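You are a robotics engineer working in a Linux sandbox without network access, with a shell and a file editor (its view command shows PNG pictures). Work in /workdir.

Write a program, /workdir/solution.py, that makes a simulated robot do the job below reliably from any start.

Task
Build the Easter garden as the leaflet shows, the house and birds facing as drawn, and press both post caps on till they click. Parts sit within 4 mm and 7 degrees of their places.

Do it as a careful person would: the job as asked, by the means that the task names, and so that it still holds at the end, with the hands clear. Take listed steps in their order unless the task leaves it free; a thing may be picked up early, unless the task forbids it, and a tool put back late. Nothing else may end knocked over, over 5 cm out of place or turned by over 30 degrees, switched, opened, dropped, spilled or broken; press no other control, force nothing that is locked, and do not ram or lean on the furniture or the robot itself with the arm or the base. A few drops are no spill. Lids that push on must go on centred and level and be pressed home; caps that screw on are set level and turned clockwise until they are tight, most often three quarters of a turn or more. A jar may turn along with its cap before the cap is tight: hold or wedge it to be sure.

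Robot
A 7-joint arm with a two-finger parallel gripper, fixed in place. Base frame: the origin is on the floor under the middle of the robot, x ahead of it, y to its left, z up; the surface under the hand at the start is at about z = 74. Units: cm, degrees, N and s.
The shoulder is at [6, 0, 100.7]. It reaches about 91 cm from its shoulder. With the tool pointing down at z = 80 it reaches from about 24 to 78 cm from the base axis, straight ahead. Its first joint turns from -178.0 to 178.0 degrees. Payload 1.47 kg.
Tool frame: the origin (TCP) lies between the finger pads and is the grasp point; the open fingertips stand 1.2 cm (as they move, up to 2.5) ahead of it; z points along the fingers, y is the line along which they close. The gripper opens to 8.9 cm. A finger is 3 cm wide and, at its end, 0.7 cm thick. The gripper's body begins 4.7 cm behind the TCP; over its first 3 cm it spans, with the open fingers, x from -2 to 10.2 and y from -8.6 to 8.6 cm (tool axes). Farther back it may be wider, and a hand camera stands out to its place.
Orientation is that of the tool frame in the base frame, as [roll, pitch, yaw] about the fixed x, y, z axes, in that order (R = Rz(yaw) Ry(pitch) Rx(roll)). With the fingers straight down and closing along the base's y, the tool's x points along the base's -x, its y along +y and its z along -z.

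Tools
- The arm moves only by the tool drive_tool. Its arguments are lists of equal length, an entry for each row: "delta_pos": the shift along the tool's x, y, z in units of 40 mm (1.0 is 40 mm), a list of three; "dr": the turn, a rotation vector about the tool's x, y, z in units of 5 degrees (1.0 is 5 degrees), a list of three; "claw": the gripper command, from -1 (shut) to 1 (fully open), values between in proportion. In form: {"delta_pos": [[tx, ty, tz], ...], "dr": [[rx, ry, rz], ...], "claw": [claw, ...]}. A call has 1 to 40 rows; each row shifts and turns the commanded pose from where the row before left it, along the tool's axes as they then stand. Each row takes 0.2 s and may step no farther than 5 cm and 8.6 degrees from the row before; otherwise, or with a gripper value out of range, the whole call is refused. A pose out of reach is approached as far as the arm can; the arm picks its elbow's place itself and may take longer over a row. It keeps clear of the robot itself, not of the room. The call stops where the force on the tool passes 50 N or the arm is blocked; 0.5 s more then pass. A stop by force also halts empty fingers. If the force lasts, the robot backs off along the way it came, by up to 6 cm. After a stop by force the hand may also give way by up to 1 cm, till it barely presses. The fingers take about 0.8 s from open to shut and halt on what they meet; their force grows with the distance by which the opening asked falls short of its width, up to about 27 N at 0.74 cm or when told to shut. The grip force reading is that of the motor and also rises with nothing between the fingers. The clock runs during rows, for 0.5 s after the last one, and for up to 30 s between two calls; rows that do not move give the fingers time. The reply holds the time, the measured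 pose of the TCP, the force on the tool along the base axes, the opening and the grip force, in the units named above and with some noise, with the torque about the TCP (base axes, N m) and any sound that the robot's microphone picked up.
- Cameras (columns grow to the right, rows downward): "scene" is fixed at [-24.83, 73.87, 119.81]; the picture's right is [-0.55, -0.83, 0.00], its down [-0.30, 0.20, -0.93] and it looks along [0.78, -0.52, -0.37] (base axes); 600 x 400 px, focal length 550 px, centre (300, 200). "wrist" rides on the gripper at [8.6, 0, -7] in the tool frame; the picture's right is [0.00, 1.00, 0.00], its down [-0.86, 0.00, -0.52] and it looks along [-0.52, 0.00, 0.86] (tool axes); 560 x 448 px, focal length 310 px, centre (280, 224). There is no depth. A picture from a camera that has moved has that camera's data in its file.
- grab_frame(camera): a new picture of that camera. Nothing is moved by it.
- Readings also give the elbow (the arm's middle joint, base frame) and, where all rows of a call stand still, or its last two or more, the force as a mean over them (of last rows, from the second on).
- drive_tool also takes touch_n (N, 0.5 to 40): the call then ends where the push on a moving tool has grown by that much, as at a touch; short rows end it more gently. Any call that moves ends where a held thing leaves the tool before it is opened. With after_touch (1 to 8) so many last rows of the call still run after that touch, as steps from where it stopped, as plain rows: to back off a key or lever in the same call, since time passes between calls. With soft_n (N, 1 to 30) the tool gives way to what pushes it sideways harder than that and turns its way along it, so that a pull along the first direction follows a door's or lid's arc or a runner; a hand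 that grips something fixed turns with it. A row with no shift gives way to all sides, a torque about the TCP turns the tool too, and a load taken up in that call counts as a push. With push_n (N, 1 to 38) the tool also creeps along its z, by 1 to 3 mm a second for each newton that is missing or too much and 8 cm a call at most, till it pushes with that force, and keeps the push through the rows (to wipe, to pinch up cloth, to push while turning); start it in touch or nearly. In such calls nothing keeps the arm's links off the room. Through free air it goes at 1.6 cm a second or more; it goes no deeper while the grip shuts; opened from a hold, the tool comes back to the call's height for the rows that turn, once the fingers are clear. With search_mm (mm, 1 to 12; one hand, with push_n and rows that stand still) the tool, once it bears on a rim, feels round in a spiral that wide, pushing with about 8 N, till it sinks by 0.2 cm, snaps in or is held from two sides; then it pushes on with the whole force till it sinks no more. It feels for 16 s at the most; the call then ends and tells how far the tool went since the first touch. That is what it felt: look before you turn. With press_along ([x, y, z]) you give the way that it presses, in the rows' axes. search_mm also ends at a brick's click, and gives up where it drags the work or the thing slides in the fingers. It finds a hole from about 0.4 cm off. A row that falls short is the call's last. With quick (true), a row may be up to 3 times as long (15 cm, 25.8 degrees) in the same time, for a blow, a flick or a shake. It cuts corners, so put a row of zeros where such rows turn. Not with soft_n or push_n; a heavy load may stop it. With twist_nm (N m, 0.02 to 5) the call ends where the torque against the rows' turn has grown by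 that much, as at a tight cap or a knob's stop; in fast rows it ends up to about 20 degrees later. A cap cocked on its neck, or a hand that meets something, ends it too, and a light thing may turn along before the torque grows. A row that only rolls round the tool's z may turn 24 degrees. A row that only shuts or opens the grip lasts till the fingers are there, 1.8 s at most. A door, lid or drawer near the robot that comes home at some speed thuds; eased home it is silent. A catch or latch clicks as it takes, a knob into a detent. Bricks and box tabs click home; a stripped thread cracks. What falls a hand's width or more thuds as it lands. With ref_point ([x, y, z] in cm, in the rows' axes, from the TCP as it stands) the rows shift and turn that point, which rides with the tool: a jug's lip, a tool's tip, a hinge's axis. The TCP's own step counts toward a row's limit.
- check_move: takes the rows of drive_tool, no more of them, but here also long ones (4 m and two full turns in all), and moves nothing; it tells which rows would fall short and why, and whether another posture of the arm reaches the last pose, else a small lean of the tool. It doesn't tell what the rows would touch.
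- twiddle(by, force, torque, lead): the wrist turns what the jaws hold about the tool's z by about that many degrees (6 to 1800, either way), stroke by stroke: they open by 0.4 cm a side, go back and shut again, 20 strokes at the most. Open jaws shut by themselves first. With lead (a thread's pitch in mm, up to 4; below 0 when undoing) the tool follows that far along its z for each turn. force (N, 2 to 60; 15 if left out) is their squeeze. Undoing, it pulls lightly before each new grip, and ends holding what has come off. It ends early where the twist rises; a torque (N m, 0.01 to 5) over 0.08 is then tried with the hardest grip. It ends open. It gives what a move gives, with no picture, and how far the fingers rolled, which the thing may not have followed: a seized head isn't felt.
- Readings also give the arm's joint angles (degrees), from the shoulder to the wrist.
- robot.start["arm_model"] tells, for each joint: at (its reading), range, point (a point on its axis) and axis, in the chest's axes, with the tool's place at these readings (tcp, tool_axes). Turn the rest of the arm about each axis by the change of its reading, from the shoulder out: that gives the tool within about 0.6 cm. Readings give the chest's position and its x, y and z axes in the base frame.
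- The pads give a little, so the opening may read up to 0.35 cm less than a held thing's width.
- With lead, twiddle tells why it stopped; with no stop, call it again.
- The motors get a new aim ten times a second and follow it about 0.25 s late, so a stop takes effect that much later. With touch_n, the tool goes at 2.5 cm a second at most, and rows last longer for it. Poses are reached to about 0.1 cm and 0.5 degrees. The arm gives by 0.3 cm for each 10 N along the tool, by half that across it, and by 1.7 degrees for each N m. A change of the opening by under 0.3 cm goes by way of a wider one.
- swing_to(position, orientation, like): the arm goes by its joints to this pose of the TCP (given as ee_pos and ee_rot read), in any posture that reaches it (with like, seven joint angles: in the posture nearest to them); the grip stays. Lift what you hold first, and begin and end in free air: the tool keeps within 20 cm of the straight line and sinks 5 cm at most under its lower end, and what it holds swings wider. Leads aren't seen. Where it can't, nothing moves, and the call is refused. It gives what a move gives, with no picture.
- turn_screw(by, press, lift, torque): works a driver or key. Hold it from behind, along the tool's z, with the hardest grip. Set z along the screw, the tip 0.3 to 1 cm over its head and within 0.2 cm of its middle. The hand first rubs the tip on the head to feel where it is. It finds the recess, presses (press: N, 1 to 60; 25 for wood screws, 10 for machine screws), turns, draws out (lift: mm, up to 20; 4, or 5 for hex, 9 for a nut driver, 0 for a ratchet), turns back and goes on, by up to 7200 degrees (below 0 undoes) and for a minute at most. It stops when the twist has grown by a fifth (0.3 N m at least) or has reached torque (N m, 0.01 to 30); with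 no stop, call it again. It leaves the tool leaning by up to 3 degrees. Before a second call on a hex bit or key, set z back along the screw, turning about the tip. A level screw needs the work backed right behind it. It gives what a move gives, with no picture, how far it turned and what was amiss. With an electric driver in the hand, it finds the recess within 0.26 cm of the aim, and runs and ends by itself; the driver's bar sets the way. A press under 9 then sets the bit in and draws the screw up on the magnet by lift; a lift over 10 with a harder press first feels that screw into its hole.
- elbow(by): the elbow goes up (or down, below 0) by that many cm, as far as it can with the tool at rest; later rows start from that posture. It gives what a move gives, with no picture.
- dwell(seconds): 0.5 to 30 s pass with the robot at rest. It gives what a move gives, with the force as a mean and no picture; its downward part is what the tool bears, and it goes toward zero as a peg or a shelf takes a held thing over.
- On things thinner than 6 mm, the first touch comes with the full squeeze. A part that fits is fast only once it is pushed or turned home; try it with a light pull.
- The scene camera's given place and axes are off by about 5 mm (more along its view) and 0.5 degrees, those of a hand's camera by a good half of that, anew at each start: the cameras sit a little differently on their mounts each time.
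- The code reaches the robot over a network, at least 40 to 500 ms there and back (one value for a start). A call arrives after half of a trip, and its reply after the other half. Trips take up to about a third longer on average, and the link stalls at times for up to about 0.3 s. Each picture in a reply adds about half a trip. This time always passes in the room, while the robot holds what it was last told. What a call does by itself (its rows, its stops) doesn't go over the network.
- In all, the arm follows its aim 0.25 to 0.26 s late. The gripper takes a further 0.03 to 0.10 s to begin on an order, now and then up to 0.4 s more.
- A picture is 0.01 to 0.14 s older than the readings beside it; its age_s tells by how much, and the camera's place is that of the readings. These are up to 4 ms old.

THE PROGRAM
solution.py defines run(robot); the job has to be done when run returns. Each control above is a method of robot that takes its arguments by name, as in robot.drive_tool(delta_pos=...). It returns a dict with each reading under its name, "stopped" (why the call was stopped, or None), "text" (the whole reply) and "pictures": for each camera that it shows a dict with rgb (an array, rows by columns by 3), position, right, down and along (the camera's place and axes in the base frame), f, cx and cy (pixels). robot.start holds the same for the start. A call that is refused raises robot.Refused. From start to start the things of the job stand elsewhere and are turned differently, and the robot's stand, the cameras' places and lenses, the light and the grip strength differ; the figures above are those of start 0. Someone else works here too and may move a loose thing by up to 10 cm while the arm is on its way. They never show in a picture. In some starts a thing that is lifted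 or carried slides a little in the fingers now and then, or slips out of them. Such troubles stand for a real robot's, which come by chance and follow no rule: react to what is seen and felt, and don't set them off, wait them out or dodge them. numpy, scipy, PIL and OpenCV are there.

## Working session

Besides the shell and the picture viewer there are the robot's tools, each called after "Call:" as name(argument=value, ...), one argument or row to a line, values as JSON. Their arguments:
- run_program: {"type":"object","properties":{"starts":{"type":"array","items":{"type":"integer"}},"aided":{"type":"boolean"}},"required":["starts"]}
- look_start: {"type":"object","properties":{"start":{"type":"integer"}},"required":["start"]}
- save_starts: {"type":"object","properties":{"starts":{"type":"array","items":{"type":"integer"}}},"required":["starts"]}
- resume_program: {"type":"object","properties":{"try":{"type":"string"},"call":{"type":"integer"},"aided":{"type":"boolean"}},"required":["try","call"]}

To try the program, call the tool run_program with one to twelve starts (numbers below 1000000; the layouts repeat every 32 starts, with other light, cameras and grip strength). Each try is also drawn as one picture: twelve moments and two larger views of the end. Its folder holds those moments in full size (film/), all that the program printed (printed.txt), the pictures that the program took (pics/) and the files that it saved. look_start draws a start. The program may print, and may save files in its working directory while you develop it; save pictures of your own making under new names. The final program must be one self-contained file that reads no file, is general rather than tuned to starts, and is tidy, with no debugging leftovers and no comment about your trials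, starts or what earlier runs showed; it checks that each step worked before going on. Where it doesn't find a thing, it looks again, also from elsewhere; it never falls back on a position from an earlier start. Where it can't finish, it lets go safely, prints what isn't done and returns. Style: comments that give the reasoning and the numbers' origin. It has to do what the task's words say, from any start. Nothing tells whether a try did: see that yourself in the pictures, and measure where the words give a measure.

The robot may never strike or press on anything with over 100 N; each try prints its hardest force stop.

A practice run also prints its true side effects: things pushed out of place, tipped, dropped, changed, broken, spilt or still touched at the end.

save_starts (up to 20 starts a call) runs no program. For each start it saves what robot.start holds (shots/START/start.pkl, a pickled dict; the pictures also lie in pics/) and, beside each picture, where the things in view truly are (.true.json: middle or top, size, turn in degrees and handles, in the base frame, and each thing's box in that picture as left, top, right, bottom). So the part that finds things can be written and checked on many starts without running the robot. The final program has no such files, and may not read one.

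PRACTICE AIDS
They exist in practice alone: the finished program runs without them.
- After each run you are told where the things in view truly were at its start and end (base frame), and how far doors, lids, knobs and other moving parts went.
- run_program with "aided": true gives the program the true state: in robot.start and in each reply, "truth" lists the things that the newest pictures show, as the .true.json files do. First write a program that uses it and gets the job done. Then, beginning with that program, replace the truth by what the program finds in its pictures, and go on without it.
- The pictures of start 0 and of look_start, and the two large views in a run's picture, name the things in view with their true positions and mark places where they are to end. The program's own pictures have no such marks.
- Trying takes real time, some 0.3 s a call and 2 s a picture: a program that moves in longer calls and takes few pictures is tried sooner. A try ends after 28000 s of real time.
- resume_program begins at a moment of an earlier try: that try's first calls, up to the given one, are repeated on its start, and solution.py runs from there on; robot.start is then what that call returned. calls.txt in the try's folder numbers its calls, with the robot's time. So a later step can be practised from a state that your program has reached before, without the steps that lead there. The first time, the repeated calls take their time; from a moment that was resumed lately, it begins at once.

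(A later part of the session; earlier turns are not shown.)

```bash
cd /workdir; cat src/j_job.py
```

```text
# ---------------------------------------------------------------------------------------------
# The job
# ---------------------------------------------------------------------------------------------

class Step:
    """One part's place on the plate: its foot's pose there, and how deep it goes in."""

    def __init__(self, model, on_plate, depth):
        self.model, self.on_plate, self.depth = model, on_plate, depth
        self.part, self.seat = None, None  # the part that goes there, and how it stands once it does
        self.moves, self.clicks = 0, 0  # the moves spent on it, and the clicks heard before the first

    def seats(self, plate):
        return [Seat(plate, self.on_plate @ S, self.depth) for S in self.model.symmetries]


def leaflet_steps():
    """The steps in the leaflet's order."""
    def at(xy, z, facing=0):
        return pose((*xy, z), turn(UP, facing))

    pegged, socketed = PLATE_TOP - PEG, PLATE_TOP - SOCKET
    shoulder = pegged + 4.7  # of the posts; the pickets' tips stand 3 cm higher, the posts' pins 1.8 cm
    rows = ([(POST, at((x, FENCE_Y), pegged), PEG) for x in POST_XS]
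            + [(PICKET, at((x, FENCE_Y), socketed), SOCKET) for x in PICKET_XS]
            + [(RAIL, at((0, FENCE_Y), shoulder), 3.0)]
            + [(CAP, at((x, FENCE_Y), shoulder + 0.8), 1.0) for x in POST_XS]
            + [(HOUSE, at(HOUSE_HOLE, pegged), PEG), (ROOF, at(HOUSE_HOLE, pegged + 5.69), PEG)]
            + [(TULIPS[paint], at(hole, socketed), SOCKET) for paint, hole in TULIP_HOLES.items()]
            + [(HEN, at(HEN_HOLE, pegged), PEG)]  # looks to the right
            + [(CHICK, at(hole, pegged, -90), PEG) for hole in CHICK_HOLES]  # look to the front
            + [(EGG, at(EGG_HOLE, pegged), PEG)])
    return [Step(*row) for row in rows]


# The holders in which a part can be stood up for a new grasp: their holes, the depth, and the ways that it fits.
STANDS = {POST: (RACKED_POSTS, PEG, 4), PICKET: (RACKED_PICKETS, SOCKET, 2), HOUSE: ([HOUSE_STAND], PEG, 2),
          **{model: (PEG_STANDS, PEG, 4) for model in (HEN, CHICK, EGG)},
          **{model: (TULIP_STANDS, SOCKET, 12) for model in TULIPS.values()}}
STEADY = (ROOF, CAP, RAIL, HOUSE)  # these also stand on the bare mat


class Builder(Fitter):
    """Decides which move comes next, and starts over where one goes wrong."""

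    DETOUR = 4.0  # what a second grasp costs, on the scale of a move's costs
    RISKY = 9.0  # a grasp that costs more is both cramped and at the pads' rim
    MOVES = 10  # for one step; most take one or two

    def __init__(self, robot):
        super().__init__(robot)
        self.steps = leaflet_steps()

    def free_spots(self, relief, start):
        """The two roomiest places on the mat: away from its edges, at an easy reach and not far from `start`."""
        kit = self.world.kit
        grid = apply(kit, box(np.arange(-32.0, 33), np.arange(-1.0, 20), (0,)))
        reach = np.linalg.norm((grid - self.router.kinematics.shoulder)[:, :2], axis=1)
        cost = -sum((relief.at(grid, margin) < kit[2, 3] + 0.05) * 1.0 for margin in (1.5, 2.5, 3.5, 4.5, 6.0))
        cost += 0.1 * (relief.at(grid, 10.0) - kit[2, 3]) + ((reach - 48) / 16) ** 2 + np.linalg.norm(grid - start, axis=1) / 40
        first = grid[cost.argmin()]
        return [first, grid[np.where(np.linalg.norm(grid - first, axis=1) > 10, cost, np.inf).argmin()]]

    def rests(self, model, R, relief, start, lift=0.0):
        """Seats on the mat (or by `lift` over it) for a part in the attitude R, in every heading."""
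        seats, kit = [], self.world.kit
        places, headings = self.free_spots(relief, start), range(0, 360, 30)
        if model is RAIL:  # it only has room along the mat, before or behind its rests
            askew = np.degrees(np.arctan2(R[:, 0] @ kit[:3, 1], R[:, 0] @ kit[:3, 0]))
            places, headings = apply(kit, [(0, -4.5, 0), (0, 4.5, 0)]), (-askew, 180 - askew)
        for rank, place in enumerate(places):
            for heading in headings:
                turned = turn(UP, heading) @ R
                T = pose(place - turned @ model.middle * [1, 1, 0] + (lift - (model.points @ turned[2]).min()) * UP, turned)
                if headroom(relief, T[None], model.skin, 0.7)[0] > -0.05:
                    seats.append(Seat(self.world.mat, inv(self.world.mat.T) @ T, 0, 0.5 * rank))
        return seats

    def stands(self, model, relief):
        holes, depth, ways = STANDS.get(model, ((), 0, 0))
        seats = [Seat(self.world.holders, pose((*hole, HOLDER_TOP - depth), turn(UP, 360 * k / ways)), depth)
                 for hole in holes for k in range(ways)]
        body = model.skin[model.skin[:, 2] > depth + 0.1]
        return [seat for seat in seats if min(headroom(relief, seat.T[None], points, 0.4)[0] for points in (body, [depth * UP])) > -0.05]

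    def grasps_on(self, part, relief, rough=False):
        grasps = Grasps.anyhow(part.model, part.T, relief, self.router, self.rng) if rough else Grasps.on(part.model, part.T)
        for tool in part.shunned:
            grasps.cost += 4 * (turn_size((part.T @ grasps.tools)[:, :3, :3], tool[:3, :3]) < 20)
        return grasps

    def plan(self, part, seats):
        """The next move toward the seats, or None."""
        model, relief = part.model, self.world.relief(part)
        grasps = self.grasps_on(part, relief)
        direct = plan_move(grasps, part.T, seats, relief, self.router)
        if direct and direct.cost < 2 * self.DETOUR:
            return direct
        if not (direct or plan_move(grasps, None, [Seat(part, np.eye(4))], relief, self.router)):
            return None  # it can't even be picked up
        # By way of a stand or a free spot; each is worth what the move from there to the seats would cost.
        lying = model.settled(part.T[:3, :3])
        attitudes = [lying] * int(lying[2, 2] < 0.99) + [np.eye(3)] * (model in STEADY)
        stops = []
        for group in [self.stands(model, relief)] + [self.rests(model, R, relief, part.T[:3, 3]) for R in attitudes]:
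            onward = Grasps.on(model, group[0].T) if group else None
            known = {}
            for stop in group:
                key = tuple(stop.T[:3, :3].round(2).ravel()) if stop.depth == 0 else tuple(stop.T[:3, 3 if model.round else slice(4)].round(2).ravel())
                if key not in known:
                    known[key] = plan_move(onward, stop.T, seats[::2 if model.round else 1], relief, self.router)
                if known[key]:
                    stop.cost += self.DETOUR + known[key].cost
                    stops.append(stop)
        detour = plan_move(grasps, part.T, stops, relief, self.router)
        return self.or_roughly(part, min(filter(None, (direct, detour)), key=lambda move: move.cost, default=None), False)

    def or_roughly(self, part, move, or_none=True):
        """The move, or a rough pinch that fetches the part into the open where that is much safer (or the only way)."""
        if not (move.risk > self.RISKY and not part.fetched if move else or_none):
            return move
        relief = self.world.relief(part)
        stops = self.ways_down(part, relief) if part.fetched else self.rests(part.model, part.T[:3, :3], relief, part.T[:3, 3], 0.5)
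        rough = plan_move(self.grasps_on(part, relief, rough=True), part.T, stops, relief, self.router)
        return rough if rough and not (move and move.risk < rough.risk + self.DETOUR) else move

    def ways_down(self, part, relief):
        """Seats on the mat that leave a part as upright as can be: it is laid down, or let go on an edge to tip over."""
        model, R = part.model, part.T[:3, :3]
        righting = np.cross(R[:, 2], UP) + 1e-3 * R[:, 1]
        turns = [(righting, a) for a in (0, 45, 65, 85, 105) if a < angle(R[:, 2], UP) + 15]
        stops, laid = [], []
        for axis, a in turns + [(way * R[:, 2], a) for way in (1, -1) for a in (60, 90)] * (not model.round):
            tipped, settled = turn(axis, a) @ R, model.settled(turn(axis, max(a - 12, 0)) @ R)  # 12 degrees to spare
            tilt = min(angle(settled[2], S[:3, 2]) for S in model.symmetries)
            known = any(angle(settled[2], other[2]) < 20 for other in laid)
            if tilt < 5 and model not in STEADY:
                continue
            laid.append(settled)
            as_before = angle(settled[2], laid[0][2]) < 20
            for attitude, lift, cost in [(settled, 0, 0)] * (not known) + [(tipped, 0.4, 3)] * (not as_before):
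                for stop in self.rests(model, attitude, relief, part.T[:3, 3], lift):
                    stop.cost += cost + tilt / 10 + as_before * (4 + 12 * part.fetched)
                    stops.append(stop)
        return stops

    def plan_aside(self, part):
        """Any move into the open, with a proper hold or else roughly."""
        relief = self.world.relief(part)
        stops = self.stands(part.model, relief) + self.ways_down(part, relief)
        return self.or_roughly(part, plan_move(self.grasps_on(part, relief), part.T, stops, relief, self.router))

    def clear_away(self, part):
        """Takes a part to a free spot. Tells whether the hand could get at it."""
        views = [] if part.carrier else self.locate(part)
        move = self.plan_aside(part)
        if move:
            self.pick(part, move, views)
            self.place(move)
        return bool(move)

    def parts_near(self, points, distance, but, built_in=()):
        """The loose parts, and those of the given models on the plate, that come so near to the points; nearest first."""
        tree = cKDTree(points[:, :2])
        gaps = {p: tree.query(apply(p.T, p.model.skin)[:, :2])[0].min() for p in self.world.parts
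                if p is not but and p.T is not None and (p.carrier is None or p.carrier is self.world.plate and p.model in built_in)}
        return sorted((p for p in gaps if gaps[p] < distance), key=lambda p: (p.carrier is not None, gaps[p]))

    def make_room(self, part):
        """Clears away what keeps the hand from a part, even if that was already built in."""
        fenced = any(p.model is RAIL and p.carrier is self.world.plate for p in self.world.parts)
        for other in self.parts_near(apply(part.T, part.model.skin), 8, part, [HEN, CHICK, EGG, *TULIPS.values()] + [PICKET] * (not fenced)):
            if self.clear_away(other) and self.clear_away(part):
                return
        raise Setback("the hand can't get at it")

    def advance(self, part, seats):
        """Makes one move for the sake of a step. Gives the seat if the part is now in it."""
        if any(self.clear_away(other) for other in self.parts_near(apply(seats[0].T, part.model.skin), 0.5, part)):
            return None
        views = [] if part.carrier is self.world.holders else self.locate(part)
        nearest = min(seats, key=lambda seat: turn_size(seat.T[:3, :3], part.T[:3, :3]))
        shift, turned = differ(part.model, part.T, nearest.T)
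        if shift < 0.3 and turned < 6:  # it only looked wrong, or has dropped in
            part.carrier = self.world.plate
            return nearest
        move = self.plan(part, seats)
        if not move and any(self.clear_away(other) for other in self.parts_near(apply(seats[0].T, part.model.skin), 5, part)):
            return None
        move = move or self.plan_aside(part)
        if not move:
            return self.make_room(part)
        self.pick(part, move, views)
        seat = self.place(move)
        return seat if seat.carrier is self.world.plate else None

    def confirm(self, part, seat):
        """Sees that a part stands in its seat and faces as drawn, and presses it home if it isn't."""
        if part.model.ways == 1 and not self.faces_right(part, seat):
            part.carrier = None
            raise Setback("it faces the wrong way")
        for force in (10, 20, None):
            height = self.standing(part, seat, [self.arm.look()])
            if height is None or height > self.HOME:
                height = self.standing(part, seat, self.views_of(apply(seat.T, part.model.corners), (20, 25), 2, 45, [part]))
            if height is not None and height < self.HOME + 0.1 * (force is None):
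                return
            if height is None or force is None:
                part.carrier = None
                raise Setback("it doesn't stand in its place")
            self.press(part, force)

    def click_on(self, cap, clicks):
        """Presses a cap until the microphone has heard more than so many clicks."""
        for force in (25, 33, 40):
            if self.arm.clicks == clicks:
                self.press(cap, force)
        if self.arm.clicks == clicks:
            raise Setback("it didn't click")

    def recover(self):
        """Gets the hand empty and into free air."""
        if self.part is None:
            return
        try:
            self.check_grip()
            model, relief = self.part.model, self.world.relief()
            stops = self.rests(model, model.settled(self.lay[:3, :3]), relief, self.arm.T[:3, 3])
            grasp = Grasps([inv(self.held)], [self.arm.gap], [self.arm.gap + 1.2], [0.0])
            move = plan_move(grasp, None, stops, relief, self.router)
            if move:
                self.place(move)
        except Setback as setback:
            print(f"While setting it down: {setback}.")
        if self.part:  # as it is, straight down on a free spot
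            relief = self.world.relief()
            try:
                self.travel(raised(relief, pose(self.free_spots(relief, self.arm.T[:3, 3])[0], self.arm.aim[:3, :3]), self.load()), relief)
            except Setback:
                pass
            self.arm.rise(self.world.kit[2, 3] - self.arm.aim[2, 3], step=0.4, touch_n=3)
            self.let_go(self.arm.gap + 1.2, self.world.mat)

    def is_done(self, step):
        return step.seat is not None and step.part.carrier is self.world.plate

    def work_on(self, step):
        """Spends one move on a step."""
        world = self.world
        taken = [other.part for other in self.steps if other is not step]
        if step.part is None:
            step.part = min((p for p in world.parts if p.model is step.model and p not in taken), key=lambda p: p.T is None)
            step.clicks = self.arm.clicks
        step.seat, step.moves = None, step.moves + 1
        try:
            seat = self.advance(step.part, step.seats(world.plate))
            if seat:
                self.confirm(step.part, seat)
                if step.model is CAP:
                    self.click_on(step.part, step.clicks)
                step.seat = seat
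        except Setback as setback:
            print(f"The {step.part.name}: {setback}.")
            self.recover()

    def inspect(self):
        """Looks the garden over once more, since a later move may have knocked an earlier part."""
        plate = self.world.plate
        views = self.views_of(apply(plate.T, PLATE.corners), (27, 32), 4, 35, self.world.things())
        for step in self.steps:
            height = self.standing(step.part, step.seat, views)
            if height is None or height > self.HOME + 0.1:
                print(f"The {step.part.name} needs a second look.")
                step.seat = None

    def build(self):
        """Tells whether the garden was finished."""
        for _ in range(3):
            try:
                self.get_bearings()
                break
            except Setback as setback:
                print(f"While looking around: {setback}.")
        else:
            return False
        for inspected in (False, True):
            while (step := next((s for s in self.steps if not self.is_done(s)), None)):
                if step.moves == self.MOVES:
                    return False
                self.work_on(step)
            if not inspected:
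                self.inspect()
        return True


def run(robot):
    builder = Builder(robot)
    finished = builder.build()
    builder.arm.rise(8)
    if finished:
        print("The garden is built, and both caps have clicked.")
    else:
        print("Not done:", ", ".join(NAMES[s.model] for s in builder.steps if not builder.is_done(s)) + ".")
```

```bash
cd /workdir; cat src/g_plan.py
```

```text
# ---------------------------------------------------------------------------------------------
# Planning: room for the hand, routes, viewpoints and grasps
# ---------------------------------------------------------------------------------------------

# Points on a finger and on its knuckle: along the tool's x, outward from the pad, back from the tip.
FINGER = np.array([(x, out, back) for x in np.linspace(-1.5, 1.5, 5)
                   for back, thick in ((0, 0.72), (0.6, 0.9), (1.2, 1.1), (1.9, 1.3), (2.7, 1.4), (3.5, 1.45), (4.3, 1.5))
                   for out in (0, thick)])
KNUCKLE = np.array([(x, out, back) for x in (-1.8, -0.6, 0.6, 1.8)
                    for out, back in ((1, 4.4), (2, 4.4), (2.8, 5.2), (3.6, 6.2), (4.2, 7.4), (4.2, 8.6))])
# Points on the rest of the hand, from the robot's sheet and the scene camera's pictures.
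HAND = np.vstack([box((-2.1, 0, 2.1), np.linspace(-5, 5, 7), (-4.7,)),
                  *[box((-half, half), np.linspace(-5, 5, 6), (z,)) for half, z in ((2.6, -7), (3.4, -9.5), (3.9, -12), (3.9, -15))],
                  lathe([(4.5, -18), (4.8, -21), (5, -24), (5, -28)], sides=10),
                  box((-6, -4), (-1.8, 0, 1.8), (-8, -10.3, -12.5)),  # the block on the back of the hand
                  box((7, 9, 11), (-1.6, 0, 1.6), (-6.2, -10)), box((5.5,), (0,), (-10.5,))])  # the camera
CAMERA_PLACE = np.array([8.6, 0, -7])


def both_sides(points, gaps):
    """Finger points in the tool's frame for each of the gaps."""
    gaps = np.reshape(gaps, (-1, 1))
    x, y, z = np.broadcast_arrays(points[:, 0], gaps / 2 + points[:, 1], fingertip(gaps) - points[:, 2])
    return np.concatenate([np.stack([x, y, z], -1), np.stack([x, -y, z], -1)], 1)


def carried(tools, points):
    return np.float32(points) @ np.float32(tools[:, :3, :3].transpose(0, 2, 1)) + np.float32(tools[:, None, :3, 3])


def headroom(relief, tools, points, margin):
    """For each tool pose, how high the lowest of the points stays over all that is within `margin` of it."""
    placed = carried(tools, points)
    return (placed[..., 2] - relief.at(placed, margin)).min(1)


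def raised(relief, tool, load):
    """The tool's pose, lifted until all the points that ride with it are well clear of everything."""
    return shifted(tool, max(0.0, 2.0 - headroom(relief, tool[None], load, 2.0)[0]) * UP)


def room(relief, tools, gaps):
    """The free width (cm, in steps) beside the fingers at each tool pose; below 0 where the hand doesn't fit."""
    free, gaps = np.full(len(tools), -1.0), np.broadcast_to(gaps, len(tools))
    left = np.nonzero(headroom(relief, tools, HAND, 1.2) > 0.6)[0]
    left = left[headroom(relief, tools[left], both_sides(KNUCKLE, gaps[left]), 0.5) > 0.3]
    for margin in (0.0, 0.2, 0.4, 0.7):
        left = left[headroom(relief, tools[left], both_sides(FINGER, gaps[left]), margin) > 0.1]
        free[left] = margin
        if margin == 0.2:  # more counts only where the rest of the hand has room to spare as well
            left = left[headroom(relief, tools[left], HAND, 2.0) > 1.0]
    return free


def cramp(free):
    """The cost of so little room."""
    return np.interp(free, (0, 0.2, 0.4, 0.7), (6, 2.5, 0.8, 0))


def along_tool(tools, distance):
    moved = np.array(tools)
    moved[..., :3, 3] += np.reshape(distance, np.shape(distance) + (1,)) * moved[..., :3, 2]
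    return moved


def approach_to(tools):
    """The hand comes straight down by 3 cm, and goes the last 3 cm along the fingers."""
    above = along_tool(tools, -3.0)
    above[..., 2, 3] += 3
    return above


class Router:
    """Postures and swings that keep the arm, the hand and what it holds off everything."""

    DETOURS = ((0, 0), (4, 0), (8, 0), (4, 8), (12, 5), (8, 15), (20, 10), (14, 24), (6, -8))  # cm up and drawn in

    def __init__(self, kinematics):
        self.kinematics = kinematics

    def arm_clear(self, relief, q):
        """Whether the wrist and forearm stay off the table's things, and the hand off the robot."""
        tools, joints, _ = self.kinematics.forward(q)
        wrist, elbow, shoulder = joints[:, 5], joints[:, 3], self.kinematics.shoulder
        links = np.stack([wrist, 0.7 * wrist + 0.3 * elbow, 0.4 * wrist + 0.6 * elbow], 1)
        clear = (links[..., 2] - relief.at(links, 6.0)).min(1) > 6  # these links are up to 6 cm in radius
        hand = np.concatenate([carried(tools, HAND[::3]), wrist[:, None]], 1)
        for a, b, radius in ((shoulder - 30 * UP, shoulder, 12.0), (shoulder, elbow, 12.0), (elbow, links[:, 1], 7.0)):
            a, b = (np.broadcast_to(end, wrist.shape)[:, None] for end in (a, b))
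            share = np.clip(((hand - a) * (b - a)).sum(-1) / ((b - a) ** 2).sum(-1), 0, 1)
            clear &= np.linalg.norm(hand - a - share[..., None] * (b - a), axis=-1).min(1) > radius
        return clear

    def postures(self, relief, tools, seeds=None):
        q, reached = self.kinematics.inverse(tools, seeds)
        return q, reached & self.arm_clear(relief, q)

    def in_reach(self, tools):
        """A quick first test: the flange's place lies in the shell that the arm can reach."""
        distance = np.linalg.norm(along_tool(tools, -24.7)[..., :3, 3] - self.kinematics.shoulder, axis=-1)
        return (distance > 17) & (distance < 73)

    def routes(self, relief, q0, T0, T1, load):
        """Lists of swings (a pose and a posture each) from T0 to T1, both in free air; the plainest first.

        A swing goes straight in the joints and may sag, so it is tried higher, in more pieces, and
        drawn in toward the robot, away from the leaflet. `load` holds all points that ride with the tool.
        """
        (qa,), _ = self.kinematics.inverse(T0, q0)
        (qb,), reached = self.postures(relief, T1)
        least = min(1.2, headroom(relief, T0[None], load, 1.5)[0] - 0.2)
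        for (lift, back), pieces in itertools.product(self.DETOURS if reached[0] else (), (1, 2, 4)):
            q = np.linspace(qa, qb, pieces + 1)
            tools = self.kinematics.forward(q)[0]
            tools[1:-1, 2, 3] = np.maximum(tools[1:-1, 2, 3], max(T0[2, 3], T1[2, 3]))
            tools[:, :3, 3] += lift * UP + back * unit((self.kinematics.shoulder - tools[:, :3, 3]) * [1, 1, 0])
            q, good = self.kinematics.inverse(tools, q)
            swings = [*zip(tools, q), (T1, qb)] if lift or back else [*zip(tools[1:-1], q[1:-1]), (T1, qb)]
            starts = [qa] + [posture for _, posture in swings]
            if good.all() and all(self.swing_clear(relief, a, b, load, least) for a, b in zip(starts, starts[1:])):
                yield swings

    def swing_clear(self, relief, qa, qb, load, least):
        path = np.linspace(qa, qb, 4 + int(np.abs(qb - qa).max() / 3))
        tools = self.kinematics.forward(path)[0]
        heights = tools[:, 2, 3]
        return (heights.min() > heights[[0, -1]].min() - 3 and headroom(relief, tools, load, 1.5).min() > least
                and self.arm_clear(relief, path[2:]).all())

    def viewpoints(self, arm, relief, screens, points, load, distances, count, slant):
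        """Tool poses from which the camera sees the points well, from sides as far apart as may be."""
        target = points.mean(0)
        outward = unit((target - self.kinematics.shoulder) * [1, 1, 0])
        sights = [-UP] + [turn(UP, a) @ outward * np.sin(s) - UP * np.cos(s) for s in np.radians([20, 35, 50]) for a in range(0, 360, 30)]
        tools, along, cost = [], [], []
        for sight, (rank, distance) in itertools.product(sights, enumerate(distances)):
            covered = hidden(screens, target - distance * sight, points, 0.3).mean()
            for a in range(0, 360, 90):
                tools.append(arm.looking(target, sight, distance, turn(UP, a) @ outward, 10))
                along.append(sight)
                cost.append(8 * covered + 1.5 * rank + ((angle(sight, -UP) - slant) / 25) ** 2)
        tools, along, cost = np.array(tools), np.array(along), np.array(cost)
        keep = self.in_reach(tools) & (headroom(relief, tools, load, 2.0) > 2)
        if not keep.any():
            return []
        tools, along, cost = tools[keep], along[keep], cost[keep]
        q, good = self.postures(relief, tools)
        cost, chosen, last = np.where(good, cost + strain_of(q), np.inf), [], arm.q
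        while len(chosen) < count and np.isfinite(cost.min()):
            best = (cost + np.abs(q - last).max(1) / 90).argmin()
            chosen.append(tools[best])
            apart, last = angle(along, along[best]), q[best]
            cost = np.where(apart < 10, np.inf, cost + 8 * np.maximum(0, 1 - apart / 55))
        return chosen


# Where the fingers may close on each part: the point midway between the pads, the closing
# direction (None: any way across the part's axis), the width there, and a cost for lesser holds.
HOLDS = {
    POST: [((0, 0, z), axis, 1.6, cost) for z, cost in ((3.2, 0), (4.0, 0.3)) for axis in (X_AXIS, Y_AXIS)],
    PICKET: [((0, y, z), axis, width, cost) for z in (4.2, 5.6)
             for y, axis, width, cost in ((0, Y_AXIS, 0.5, 0), (-0.24, X_AXIS, 1.8, 0.5), (0.24, X_AXIS, 1.8, 0.5))],
    RAIL: [((x, 0, z), Y_AXIS, 1.7, abs(x) / 3) for x in (0, -3.4, 3.4) for z in (0.25, 0.55)] + [((0, 0, 0.4), UP, 0.8, 3)],
    CAP: [((0, 0, 0.95), None, 2.02, 0)],
    HOUSE: [((0, 0, z), axis, width, 0) for z in (3.4, 4.6) for axis, width in ((X_AXIS, 4.8), (Y_AXIS, 4.0))],
    ROOF: [((0, 0, 1.2), Y_AXIS, 4.8, 0), ((0, 0, 0.2), X_AXIS, 6.2, 3)],
    HEN: [((0, 0, 2.75), Y_AXIS, 2.6, 0), ((0.18, 0, 4.6), X_AXIS, 4.88, 3), ((0, 0, 2.75), X_AXIS, 3.98, 3)],
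    CHICK: [((0, 0, 2.28), None, 2.9, 0)],
    EGG: [((0, 0, 2.49), None, 2.6, 0)],
    **{tulip: [((0, 0, 6.0), None, 2.15, 0), ((0, 0, 3.2), None, 0.6, 1)] for tulip in TULIPS.values()},
}
# Flat pads don't square a round body, so the camera has to see how its peg or stem stands.
FOOT_IN_SIGHT = {CHICK: 1.0, EGG: 2.0, **{tulip: 0.4 for tulip in TULIPS.values()}}


class Grasps:
    """Ways to hold a part: the tool's poses in its frame, the fingers' gap when shut and open, and costs.

    `blind` is a further cost, for setting the part into a hole when the camera can't see its foot.
    """

    PLAY = 0.4  # cm between each open finger and the part
    # Where the hold lies on the pads: from their middle line and back from the tip. The corners reach flat things.
    ON_PADS = [*itertools.product((-0.9, -0.45, 0, 0.45, 0.9), (0.4, 0.6, 0.9, 1.4, 2.2)), (-1.25, 0.25), (1.25, 0.25)]

    def __init__(self, tools, width, opening, cost, blind=0.0, rough=False):
        self.tools, self.width, self.opening, self.cost, self.blind = map(np.array, (tools, width, opening, cost, blind))
        self.rough = rough

    @classmethod
    def on(cls, model, T):
        """All that suit a part which lies as it does at T."""
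        up = T[2, :3]
        found = []
        for centre, axis, width, cost in HOLDS[model]:
            if axis is not None:
                axes = [axis, -axis]
            else:  # a standing part is taken from any side, a lying one with the fingers about level
                level = unit(np.cross(UP, up) + 1e-6 * X_AXIS)
                axes = [turn(UP, a) @ level for a in (np.arange(0, 360, 15) if abs(up[2]) > 0.8 else (0, 20, -20, 180, 160, 200))]
            for y in (a for a in axes if abs(a @ up) < 0.65):
                down = unit(y * (y @ up) - up)
                found += [(*centre, *y, *down, lean, *on_pads, width, cost) for lean in range(-70, 71, 10) for on_pads in cls.ON_PADS]
        found = np.reshape(found, (-1, 14))
        centre, y, down, (lean, x, depth, width, cost) = found[:, :3], found[:, 3:6], found[:, 6:9], found[:, 9:].T
        z = down * np.cos(np.radians(lean))[:, None] + np.cross(y, down) * np.sin(np.radians(lean))[:, None]
        tools = np.tile(np.eye(4), (len(found), 1, 1))
        tools[:, :3, :3] = np.stack([np.cross(y, z), y, z], -1)
        tip = fingertip(width)
        tools[:, :3, 3] = centre - x[:, None] * tools[:, :3, 0] - (tip - depth)[:, None] * z
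        seen = (np.float32(model.skin) - np.float32(tools[:, None, :3, 3])) @ np.float32(tools[:, :3, :3])
        ahead, aside = seen[..., 2] - np.float32(tip[:, None]), np.abs(seen[..., 0])
        pinched, passed = ((np.abs(seen[..., 1]) * ((aside < 1.5 + slack) & (ahead < slack))).max(1) for slack in (0.15, 0.4))
        # Nothing wider than the hold may come between the pads, and nothing may reach the palm.
        fits = (pinched < width / 2 + 0.09) & (np.where(aside < 12, seen[..., 2], 0).min(1) > -3.9)
        opening = np.minimum(2 * (np.maximum(passed, width / 2) + cls.PLAY), Arm.WIDEST)
        cost = cost + 1.2 * x ** 2 + np.interp(depth, (0.25, 0.4, 0.6, 0.9, 1.4, 2.2), (9, 4, 1.2, 0.3, 0, 0.1))
        sight = angle(tools[:, :3, :3] @ CAMERA_PLACE + tools[:, :3, 3], UP)
        blind = FOOT_IN_SIGHT.get(model, 0) * np.interp(sight, (30, 45, 55), (6, 2, 0))
        return cls(tools[fits], width[fits], opening[fits], cost[fits], blind[fits])

    @classmethod
    def anyhow(cls, model, T, relief, router, rng):
        """Rough pinches from any side, good enough to fetch a part out of a tight or far spot.

        The part turns to suit the pads as they shut. It stays between them unless it is much wider
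        just outside them than inside; their friction holds on a slope of 30 degrees.
        """
        R = Rotation.random(300000, rng).as_matrix()
        R[::2, :, 1] = rng.choice(np.vstack([T[:3, :3].T, -T[:3, :3].T]), len(R) // 2)  # half of them close along its own axes
        R[:, :, 0] = unit(np.cross(R[:, :, 1], R[:, :, 2]))
        R[:, :, 2] = np.cross(R[:, :, 0], R[:, :, 1])
        R = R[(R[:, 2, 2] < -0.3) & (np.abs(R[:, 2, 1]) < 0.5)]
        skin = apply(T, model.skin)
        tips = np.tile(np.eye(4), (len(R), 1, 1))  # frames between the fingertips
        tips[:, :3, :3] = R
        tips[:, :3, 3] = rng.choice(skin, len(R)) + rng.uniform(-1.4, 1.4, (len(R), 1)) * R[:, :, 0] + 1.5 * R[:, :, 2]
        tools = along_tool(tips, -2.5)
        tips = tips[router.in_reach(tools) & (headroom(relief, tools, HAND[::3], 1.2) > -1.5)][:8000]

        def between(slack):
            """The part's width between pads that are so much larger, and how far off centre it is there."""
            on_pads = (np.abs(seen[..., 0]) < 1.5 + slack) & (seen[..., 2] < slack)
            low, high = np.where(on_pads, seen[..., 1], 9).min(1), np.where(on_pads, seen[..., 1], -9).max(1)
            return np.clip(high - low, 0, Arm.WIDEST), (low + high) / 2

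        for last in (False, False, True):  # the fingers are centred on it, and raised until they stand on nothing
            seen = (np.float32(skin) - np.float32(tips[:, None, :3, 3])) @ np.float32(tips[:, :3, :3])
            (width, _), (outer, off) = between(0), between(0.3)
            opening = np.minimum(outer + 2 * (cls.PLAY + last * np.abs(off)), Arm.WIDEST)
            if not last:
                tips[:, :3, 3] += off[:, None] * tips[:, :3, 1]
                tools = along_tool(tips, -fingertip(width))
                tips[:, 2, 3] += np.maximum(0, 0.15 - np.min([headroom(relief, tools, both_sides(FINGER, gaps), 0.2) for gaps in (width, opening)], 0))
        slope = (outer - between(-0.15)[0]) / 0.9
        shallow = sum(1 - between(-inset)[0] / (outer + 0.01) for inset in (0.3, 0.6))  # the share of it that only the pads' rims hold
        fits = (slope < 0.6) & (width > 0.45) & (outer < Arm.WIDEST - 0.6) & (seen[..., 2].min(1, where=np.abs(seen[..., 0]) < 12, initial=0) > -5.5)
        every = cls(inv(T) @ along_tool(tips, -fingertip(width)), width, opening, 6 * slope + 2.5 * shallow)
        best = np.argsort(every.cost + every.costs_at(relief, router, T, fits, 0.7))[:min(400, fits.sum())]
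        best = best[fits[best]]
        return cls(every.tools[best], width[best], opening[best], every.cost[best], rough=True)

    def costs_at(self, relief, router, T, among, lean_weight):
        """What it costs to have the hand at each grasp with the part at T (inf where it can't be)."""
        cost = np.full(len(self.tools), np.inf)
        tools = T @ self.tools
        lean = angle(tools[:, :3, 2], -UP)
        among = np.nonzero(among & (lean < 85) & router.in_reach(tools))[0]
        free = room(relief, tools[among], self.opening[among])
        for back, gaps in ((0, self.width), (1.5, self.opening), (3, self.opening)):
            among, free = among[free >= 0], free[free >= 0]
            free = np.minimum(free, room(relief, along_tool(tools[among], -back), gaps[among]))
        cost[among[free >= 0]] = (cramp(free) + lean_weight * (lean[among] / 45) ** 2)[free >= 0]
        return cost

    def costs_in(self, seat, relief, router, among):
        """The same for a seat. In the kit's own stands and on the mat the part may drop the last 0.5 cm, should the fingers touch first."""
        cost = self.costs_at(relief, router, seat.T, among, 1.5)
        if seat.carrier.model in (HOLDERS, MAT):
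            cost = np.minimum(cost, 2.5 + self.costs_at(relief, router, shifted(seat.T, 0.5 * UP), among & (cost > 2.5), 1.5))
        return cost + seat.cost + self.blind * (seat.depth > 0)


class Move:
    """A grasp and the seat to which it takes the part. `risk` is the share of the cost that lies in picking it up."""

    def __init__(self, grasps, k, seat, seats, cost, risk):
        self.tool, self.width, self.opening, self.rough = grasps.tools[k], grasps.width[k], grasps.opening[k], grasps.rough
        self.seat, self.seats, self.cost, self.risk = seat, seats, cost, risk  # any of the `seats` would do


def plan_move(grasps, T, seats, relief, router):
    """The cheapest move of a part from T (None: it is in the hand) to one of the seats, or None."""
    picking = grasps.cost + (0 if T is None else grasps.costs_at(relief, router, T, np.isfinite(grasps.cost), 0.7))
    if not seats or not np.isfinite(picking).any():
        return None
    goals = np.array([seat.T for seat in seats])
    costs = np.array([picking + grasps.costs_in(seat, relief, router, np.isfinite(picking)) for seat in seats])
    order = np.argsort(costs, axis=None)[:np.isfinite(costs).sum()]
    which, ks = np.unravel_index(order, costs.shape)
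    # Grasps that differ only in where they meet the pads stand or fall together, so keep the best of each.
    _, first = np.unique(np.c_[which, grasps.tools[ks, :3, :3].reshape(-1, 9).round(2)], axis=0, return_index=True)
    first = np.sort(first)[:900]
    for batch in np.array_split(first, len(first) // 100 + 1) if len(first) else ():
        ends = [goals[which[batch]]] if T is None else [T, goals[which[batch]]]
        tools = np.vstack([end @ grasps.tools[ks[batch]] for end in ends])
        q, good = router.postures(relief, approach_to(tools))
        q, reached = router.postures(relief, tools, q)
        strain = np.where(good & reached, strain_of(q), np.inf).reshape(len(ends), -1).sum(0)
        total = costs[which[batch], ks[batch]] + strain
        if np.isfinite(total.min()):
            best = batch[total.argmin()]
            return Move(grasps, ks[best], seats[which[best]], seats, total.min(), picking[ks[best]])
    return None


def strain_of(q):
    """A cost for postures that are twisted, folded tight or nearly stretched, where small moves go badly."""
    return ((q[:, 2] / 60) ** 2 + 0.3 * (q[:, 4] / 90) ** 2 + 0.3 * (q[:, 6] / 160) ** 4
            + (np.maximum(q[:, 3] - 155, 0) / 10) ** 2 + (np.maximum(45 - q[:, 3], 0) / 15) ** 2)
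```

```bash
cd /workdir; cat src/h_scout.py; cat dev/hooks.py
```

```text
# ---------------------------------------------------------------------------------------------
# Going about and looking
# ---------------------------------------------------------------------------------------------

class Setback(Exception):
    """Something didn't go as planned; the step begins again from what is seen then."""


class NoWay(Setback):
    """The arm can't get to a pose."""


class Scout:
    """Takes the hand from place to place, and keeps the world up to date with its camera."""

    TALLEST = 8.0  # no part reaches higher over the mat, however it lies
    SURVEY = ((-30, 8), (-10, -2), (14, 2), (36, -2), (48, 10), (38, 24), (24, 24))  # overlapping views of the mat and its surroundings

    def __init__(self, robot):
        self.robot, self.arm, self.rng = robot, Arm(robot), np.random.default_rng(0)
        self.router = Router(self.arm.kinematics)
        self.world = None
        self.part, self.held = None, None  # what is in the hand, and its pose in the tool's frame
        self.gripped, self.grip = None, None  # that pose when the fingers shut on it, and their gap then
        self.lay = None  # its pose before it was lifted

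    def load(self, gap=None):
        """The points that ride with the tool."""
        gap = self.arm.gap if gap is None else gap
        points = [HAND, both_sides(FINGER, gap)[0], both_sides(KNUCKLE, gap)[0]]
        return np.vstack(points + ([apply(self.held, self.part.model.skin)] if self.part else []))

    def go_on(self):
        """After a move that should meet nothing."""
        if self.arm.stopped:
            raise Setback("the arm stopped: " + self.arm.stopped)

    def open_to(self, gap, relief):
        """Sets the empty fingers, high enough for them to meet nothing."""
        arm = self.arm
        if abs(arm.asked_gap - gap) > 0.01:
            clear = raised(relief, arm.aim, np.vstack([self.load(), self.load(gap)]))
            if clear[2, 3] > arm.aim[2, 3] + 1:
                arm.line(clear)
            arm.set_gap(gap)

    def travel(self, T, relief, sag=0.0):
        """Up, over and down to T. What the hand holds may hang lower than thought by `sag`."""
        arm, load = self.arm, self.load()
        load = np.vstack([load, load[len(HAND):] - sag * arm.aim[2, :3]]) if sag else load
        clear = raised(relief, arm.aim, load)
        if clear[2, 3] > arm.aim[2, 3] + 0.3:
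            arm.line(clear)
            self.go_on()
        for refusals in range(3):
            routes = self.router.routes(relief, arm.q, arm.T, raised(relief, T, load), load)
            swings = next(itertools.islice(routes, refusals, None), None)
            if swings is None:
                break
            try:
                for swing in swings:
                    arm.swing(*swing)
                    self.go_on()
            except self.robot.Refused:
                continue
            if arm.aim[2, 3] > T[2, 3] + 0.1:
                arm.line(T, touch_n=6)
                self.go_on()
            return
        raise NoWay("no way there")

    def views_of(self, points, distances, count, slant, skip=(), cautious=False):
        """Pictures of some points. Cautious, the hand stays over whatever may lie about unseen."""
        world = self.world
        relief = Relief(world.kit, world.shapes(), self.TALLEST) if cautious else world.relief()
        if self.part is None:
            self.open_to(Arm.WIDEST, relief)
        views = []
        for T in self.router.viewpoints(self.arm, relief, world.screens(*skip), points, self.load(), distances, count, slant):
            with contextlib.suppress(NoWay):
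                self.travel(T, relief)
                views.append(self.arm.look())
        return views

    def find_plate(self):
        """The plate's rough pose and the picture of it, taken high over the green things that the scene camera sees."""
        arm = self.arm
        scene = View(self.robot.grab_frame(camera="scene")["pictures"]["scene"], np.eye(4))
        ahead = [turn(UP, a)[:2, 0] * 48 for a in (0, 35, -35, 70, -70)]
        for middle in [patch.mean(0) for patch in green_patches(scene)[:2]] + ahead:
            for _ in range(2):  # the second look is centred on the green that the first one shows
                T = arm.looking(np.r_[middle, TABLE_Z], -UP, 45, np.r_[middle, 0], 8)
                q, reached = arm.kinematics.inverse(T)
                if not reached[0]:
                    break
                try:
                    arm.swing(T, q[0])
                except self.robot.Refused:
                    break
                view = arm.look()
                plate, patches = plate_in(view), green_patches(view)
                if plate is not None:
                    return plate, view
                if not patches:
                    break
                middle = patches[0].mean(0)
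        raise Setback("the plate wasn't found")

    def get_bearings(self):
        """Finds the kit, corrects the camera's mount on the plate, and notes where every part lies."""
        self.arm.mount[:] = np.eye(4)
        plate, view = self.find_plate()
        self.world = world = World(plate, [view])
        world.leaflet.T = find_leaflet([Evidence(view, world)], world, self.rng)
        views = [view] + self.views_of(apply(plate, PLATE.corners), (27, 32), 3, 35, [world.plate], cautious=True)
        plate, support = calibrate(plate, views, world.screens(world.plate))
        if support < 0.7 or len(views) < 3:
            raise Setback("the pictures of the plate don't agree")
        leaflet, self.world = world.leaflet, World(plate, views)
        world, self.world.leaflet = self.world, leaflet
        views += self.survey()
        self.track(world.holders, views)
        leaflet.T = None
        leaflet.T = find_leaflet([Evidence(view, world) for view in views], world, self.rng)
        for part in [p for p in world.parts if p.T is None and not self.identify(p, views)]:
            with contextlib.suppress(Setback):  # it is looked for again when its turn comes
                self.search(part)

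    def survey(self, spots=SURVEY, slant=0):
        return [view for at in spots
                for view in self.views_of(apply(self.world.kit, [(*at, 0)]), (36, 42), 1, slant, self.world.parts, cautious=True)]

    def track(self, carrier, views):
        """Follows the plate or the holders, which lie loose on the table. Tells whether the views show it."""
        others = self.world.screens(carrier) + ([(self.part.model, self.arm.T @ self.held)] if self.part else [])

        def fitted(T):
            level = near(T, carrier.model.middle, (0.3, 0.3, 0.01), (0.01, 0.01, 1.5))
            return fit(carrier.model, T, views, level, (7, 4, 2.5, 1.5), others)

        T, support = fitted(carrier.T)
        if support < 0.6:
            T, support = max((fitted(shifted(carrier.T, by)) for by in box((-0.7, 0, 0.7), (-0.7, 0, 0.7), (0,))), key=lambda f: f[1])
        if support > 0.5:
            self.world.shift(carrier, T)
        return support > 0.5

    def refind_plate(self):
        world = self.world
        views = self.views_of(apply(world.plate.T, [PLATE.middle]), (42,), 1, 0, world.things(), cautious=True)
        if not self.track(world.plate, views):
            plate, view = self.find_plate()
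            world.shift(world.plate, shifted(plate, (world.kit[2, 3] - plate[2, 3]) * UP))
            self.track(world.plate, [view])

    def identify(self, part, views, around=None, within=np.inf, thorough=False):
        """Looks for a part in the views, and notes where it lies. Gives the sighting, if there is one."""
        world = self.world
        evidences, others = [Evidence(view, world, [part]) for view in views], world.screens(part)
        sightings = [] if part.T is None else [Sighting(part.model, part.T, evidences, others)]
        for rank, place in enumerate(spot(part.model, evidences, world, around, within)[:8]):
            if rank >= 2 and any(s.holds and s.support > 0.7 for s in sightings):
                break
            sightings.append(recognise(part.model, place, evidences, world, others, self.rng))
        best = max((s for s in sightings if s.holds), key=lambda s: s.merit, default=None)
        if best:
            best = refine(part.model, best, evidences, others) if thorough else best
            part.T = best.T
        return best

    def search(self, part, around=None):
        """Looks for a part where it last was, and failing that all over the table."""
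        def found_near(place):
            return self.identify(part, self.views_of(place[None], (32, 38), 3, 25, cautious=True), place, 20)

        part.T = part.carrier = None
        if around is not None and found_near(around):
            return
        # Each search looks from new places, behind the plate and at the mat's far left too.
        spots = np.array(self.SURVEY + ((4, 22), (-18, 24), (-42, 14))) + self.rng.uniform(-4, 4, 2)
        views = self.survey(spots, self.rng.uniform(0, 35))
        if self.identify(part, views):
            return
        if not any(map(found_near, spot(part.model, [Evidence(view, self.world) for view in views], self.world)[:3])):
            raise Setback("it is nowhere to be seen")

    def locate(self, part):
        """Measures a loose part's pose from close by, and sees to it that its neighbours are as noted."""
        for _ in range(3):
            if part.T is None:
                self.search(part, part.lost_at)
            place = apply(part.T, part.model.core.middle)
            views = self.views_of(apply(part.T, part.model.corners), (20, 25, 31), 3, 35, [part])
            if len(views) < 2 or not self.identify(part, views, place, 12, thorough=True):
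                self.search(part, place)
            elif np.linalg.norm(apply(part.T, part.model.core.middle) - place) < 4:  # else it was at the pictures' edge
                self.review(views, part)
                return views
        raise Setback("its pose stays unclear")

    def review(self, views, but):
        """Checks the other loose parts that the views show, and looks for those that are gone."""
        world = self.world
        for part in [p for p in world.parts if p is not but and p.T is not None and p.carrier is None]:
            place = apply(part.T, part.model.core.middle)
            showing = [view for view in views if view.shows(view.pixels(place), 25)]
            if len(showing) < 2:
                continue
            sighting = Sighting(part.model, part.T, [Evidence(view, world, [part]) for view in showing], world.screens(part))
            if sighting.holds and sighting.support > 0.6:
                part.T = sighting.T
            elif sighting.area > part.model.radius ** 2 and not self.identify(part, views, place, 14):
                self.search(part, place)


# ---- development hooks ----
import pickle, time, os, traceback, re, copy
np.set_printoptions(precision=2, suppress=True, linewidth=220)
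LOG = open(globals().get('LOGNAME', 'log.txt'), 'w'); T0 = time.time(); STATE = dict(calls=0, depth=0, job=None, pics=[])
ALL = [MAT, HOLDERS, PLATE, LEAFLET, POST, PICKET, RAIL, CAP, HOUSE, ROOF, HEN, CHICK, EGG, *TULIPS.values()]
def log(*a):
    LOG.write(f"[{STATE['calls']:4d} {time.time()-T0:5.0f}] " + '  ' * STATE['depth'] + ' '.join(map(str, a)) + '\n'); LOG.flush()
class Pk(pickle.Pickler):
    def persistent_id(self, o):
        if isinstance(o, Model): return ALL.index(o)
        if isinstance(o, Relief): return 'relief'
        if isinstance(o, type) and o in (World, Thing, Seat, Kinematics, Step): return o.__name__
class Un(pickle.Unpickler):
    def persistent_load(self, i): return None if i == 'relief' else globals()[i] if isinstance(i, str) else ALL[i]
def kitp(T, m=None):
    w = STATE['job'].world; A = inv(w.kit) @ T
    return f"{apply(A, m.middle) if m else A[:3,3]} tilt {angle(A[:3,2],UP):.0f} yaw {np.degrees(np.arctan2(A[1,0],A[0,0])):.0f}"
def snap(job):
    w = job.world
    return None if w is None else dict(things=[(t.name, ALL.index(t.model), t.T, None if t.carrier is None else t.carrier.name) for t in (w.mat, w.holders, w.plate, w.leaflet, *w.parts)],
                                       tint=w.tint, held=job.held if job.part else None, part=job.part and w.parts.index(job.part))
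class Spy:
    def __init__(s, r): s.r = r; s.start = r.start; s.Refused = r.Refused
    def __getattr__(s, n):
        f = getattr(s.r, n)
        def g(**k):
            STATE['calls'] += 1
            try: o = f(**k)
            except s.r.Refused as e: log('REFUSED', n, e); raise
            job = STATE['job']
            if n == 'grab_frame':
                if job: STATE['pics'].append(dict(call=STATE['calls'], cam=k['camera'], pic={a: b for a, b in o['pictures'][k['camera']].items() if a != 'rgb'}, T=camera_pose(o['pictures'][k['camera']]) @ inv(job.arm.camera), gap=job.arm.gap, mount=job.arm.mount.copy(), snap=snap(job), truth=o.get('truth')))
            else:
                extra = [l for l in o['text'].split('\n') if l and not re.match(r'(time|ee_pos|ee_rot|force|torque|finger_gap|grasp_force|joint angles|elbow|chest|joints allow|stopped in)', l) and not (l.startswith('mean force') and 'push_n' not in k)]
                opts = {a: b for a, b in k.items() if a in ('touch_n', 'push_n', 'search_mm')}
                if extra or o['stopped'] or np.linalg.norm(o['force']) > 3 or STATE.get('verbose'):
                    h = ''
                    if STATE.get('seat') and job.part: 
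                        F = inv(STATE['seat'].T) @ pose(o['ee_pos'], Rotation.from_euler('xyz', o['ee_rot'], degrees=True).as_matrix()) @ job.held
                        h = 'foot %s %.1f' % (F[:3, 3], np.degrees(np.arctan2(F[1, 0], F[0, 0])))
                    log('.', *opts.values(), 'F', o['force'], 'gap', o['finger_gap'], h, '|', (o['stopped'] or '').replace('stopped in ', '').replace('the force on the tool changed by as much as was asked', 'TOUCH').split(';')[0][:90], '|', ' '.join(extra)[:200])
            return o
        return g
def wrap(cls, name, before=None, after=None):
    f = getattr(cls, name)
    def g(self, *a, **k):
        if before:
            t = before(self, *a, **k)
            if t: log(name, t)
        STATE['depth'] += 1
        try: r = f(self, *a, **k)
        except Setback as e: log('SETBACK in', name, e); raise
        finally: STATE['depth'] -= 1
        if after:
            t = after(self, r, *a, **k)
            if t: log(name, '->', t)
        return r
    setattr(cls, name, g)
def sight(s): return f"sup {s.support:.2f} paint {s.paint:.1f} area {s.area:.1f} merit {s.merit:.1f}"
def movetxt(job, part, pl):
    if not pl: return 'NONE'
    m = pl; K = job.world.kit; a, b = inv(K) @ part.T @ m.tool, inv(K) @ m.seat.T @ m.tool
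    return f"{'ROUGH ' * m.rough}to {m.seat.carrier.name} {kitp(m.seat.T)} cost {m.cost:.1f} risk {m.risk:.1f} w {m.width:.2f} open {m.opening:.1f} lean {angle(a[:3,2],-UP):.0f}/{angle(b[:3,2],-UP):.0f} cam {a[:3,0].round(1)} {b[:3,0].round(1)} tcp {m.tool[:3,3]}"
def reg_before(job, c, *a, **k): STATE['washeld'] = job.held
def reg(job, r, c, *a, **k):
    H, H0 = job.held, STATE['washeld']; e = difference(H, H0, np.zeros(3))
    return f"{r} foot moved {e[:3]} turn(tool) {np.degrees(e[3:]).round(1)} spin {np.degrees(e[3:]) @ H0[:3,2]:.1f}"
def save_state(job, name):
    with open(name, 'wb') as f:
        Pk(f).dump(dict(calls=STATE['calls'], world=job.world, steps=job.steps, clicks=job.arm.clicks, kin=job.arm.kinematics, mount=job.arm.mount, camera=job.arm.camera, aim=job.arm.aim, asked=job.arm.asked_gap, q=job.arm.q))
    pickle.dump(STATE['pics'], open('pics.pkl', 'wb'))
def step_before(job, step):
    if not STATE.get('mock'): save_state(job, f"state{STATE['calls']:04d}.pkl")
    return f"==== {step.index} {NAMES[step.model]} move {step.moves}"
def ins_before(job, seat): STATE['seat'] = seat; STATE['verbose'] = VERBOSE
def ins_after(job, r, seat): STATE['seat'] = None; STATE['verbose'] = False
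def track_before(job, c, v): STATE['was'] = c.T
def track_after(job, r, c, v):
    e = difference(c.T, STATE['was'], c.model.middle)
    if not r or np.abs(e[:2]).max() > 0.06 or abs(e[5]) > 0.004: return f"{c.name} {r} {e[:2]} {np.degrees(e[5]):.2f}"
def sink_before(job, seat, force):
    F = inv(seat.T) @ job.arm.T @ job.held; A = inv(seat.T) @ job.arm.aim @ job.held
    STATE['hover'] = f"aim {A[:2,3]} {np.degrees(np.arctan2(A[1,0],A[0,0])):.1f} hover {F[:3,3]}"
def sink_after(job, r, seat, force):
    F = inv(seat.T) @ job.arm.T @ job.held
    return f"{'HARD ' * (force > 4)}{STATE['hover']} end {F[:3,3]} {np.degrees(np.arctan2(F[1,0],F[0,0])):.1f} F {job.arm.force}"
_steps = leaflet_steps
def leaflet_steps():
    s = _steps()
    for k, x in enumerate(s): x.index = k
    return [s[k] for k in STEPS] if STEPS is not None else s
def hook_all():
    wrap(Builder, 'work_on', step_before)
    wrap(Builder, 'plan', None, lambda j, r, p, s: movetxt(j, p, r))
    wrap(Builder, 'plan_aside', None, lambda j, r, p: movetxt(j, p, r))
    wrap(Builder, 'clear_away', lambda j, p: p.name)
    wrap(Builder, 'make_room', lambda j, p: p.name)
    wrap(Builder, 'inspect', lambda j: 'all')
    wrap(Builder, 'recover', lambda j: 'holding' if j.part else None)
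    wrap(Scout, 'identify', None, lambda j, r, p, *a, **k: f"{p.name} " + (kitp(p.T, p.model) + ' ' + sight(r) if r else 'NONE'))
    wrap(Scout, 'search', lambda j, p, *a: p.name)
    wrap(Scout, 'track', track_before, track_after)
    wrap(Scout, 'get_bearings', None, lambda j, r: f"kit {j.world.kit[:3,3]} mount {j.arm.mount[:3,3]} leaflet {kitp(j.world.leaflet.T)}")
    wrap(Fitter, 'pick', None, lambda j, r, p, m, v: f"gap {j.arm.gap} of {m.width} off {(j.held @ m.tool)[:3,3]}")
    wrap(Fitter, 'last_look', lambda j, p, v: STATE.update(wasp=p.T), lambda j, r, p, v: f"{difference(p.T, STATE['wasp'], p.model.middle)[:3]}")
    wrap(Fitter, 'regard', reg_before, reg)
    wrap(Fitter, 'replan', lambda j, *a: 'now')
    wrap(Fitter, 'insert', ins_before, ins_after)
    wrap(Fitter, 'sink', sink_before, sink_after)
    wrap(Fitter, 'held_sideways', None, lambda j, r: str(r))
    wrap(Fitter, 'standing', None, lambda j, r, p, s, v: f"{p.name} {r if r is None else round(r,2)} n{len(v)} {difference(p.T, s.T, p.model.middle)[:3]} turn {differ(p.model, p.T, s.T)[1]:.1f}")
    wrap(Fitter, 'faces_right', None, lambda j, r, p, s: str(r))
    wrap(Fitter, 'press', lambda j, p, f: f"{p.name} {f}")
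def load_job(robot, path):
    st = Un(open(path, 'rb')).load(); job = Builder.__new__(Builder); arm = Arm.__new__(Arm)
    arm.robot, arm.kinematics, arm.mount, arm.camera, arm.aim, arm.asked_gap, arm.clicks = robot, st['kin'], st['mount'], st['camera'], st['aim'], st['asked'], 0
    arm.read(robot.start); arm.clicks = st.get('clicks', 0)
    job.robot, job.arm, job.rng, job.router, job.world, job.part, job.held = robot, arm, np.random.default_rng(0), Router(arm.kinematics), st['world'], None, None
    for t in job.world.parts: t.__dict__.setdefault('lost_at', None); t.__dict__.setdefault('fetched', False)
    job.world.shift(job.world.plate, job.world.plate.T); STATE.update(job=job, calls=st['calls'])
    old = {s.index: s for s in st.get('steps', [])}
    job.steps = [old.get(s.index, s) for s in leaflet_steps()]
    job.get_bearings = lambda: None
    return job
_run, _Builder = run, Builder
def run(robot):
    spy = Spy(robot); hook_all()
    if 'extra_hooks' in globals(): extra_hooks()
    def make(robot):
        STATE['job'] = load_job(spy, RESUME) if RESUME else _Builder(spy)
        return STATE['job']
    try:
        job = make(spy); real = globals()['Builder']; globals()['Builder'] = type('B', (), dict(__new__=lambda c, r: job)); 
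        try: _run(spy)
        finally: globals()['Builder'] = real
    except Exception: log(traceback.format_exc()); print(traceback.format_exc()[-600:])
    pickle.dump(STATE['pics'], open('pics.pkl', 'wb')); log('end')
```

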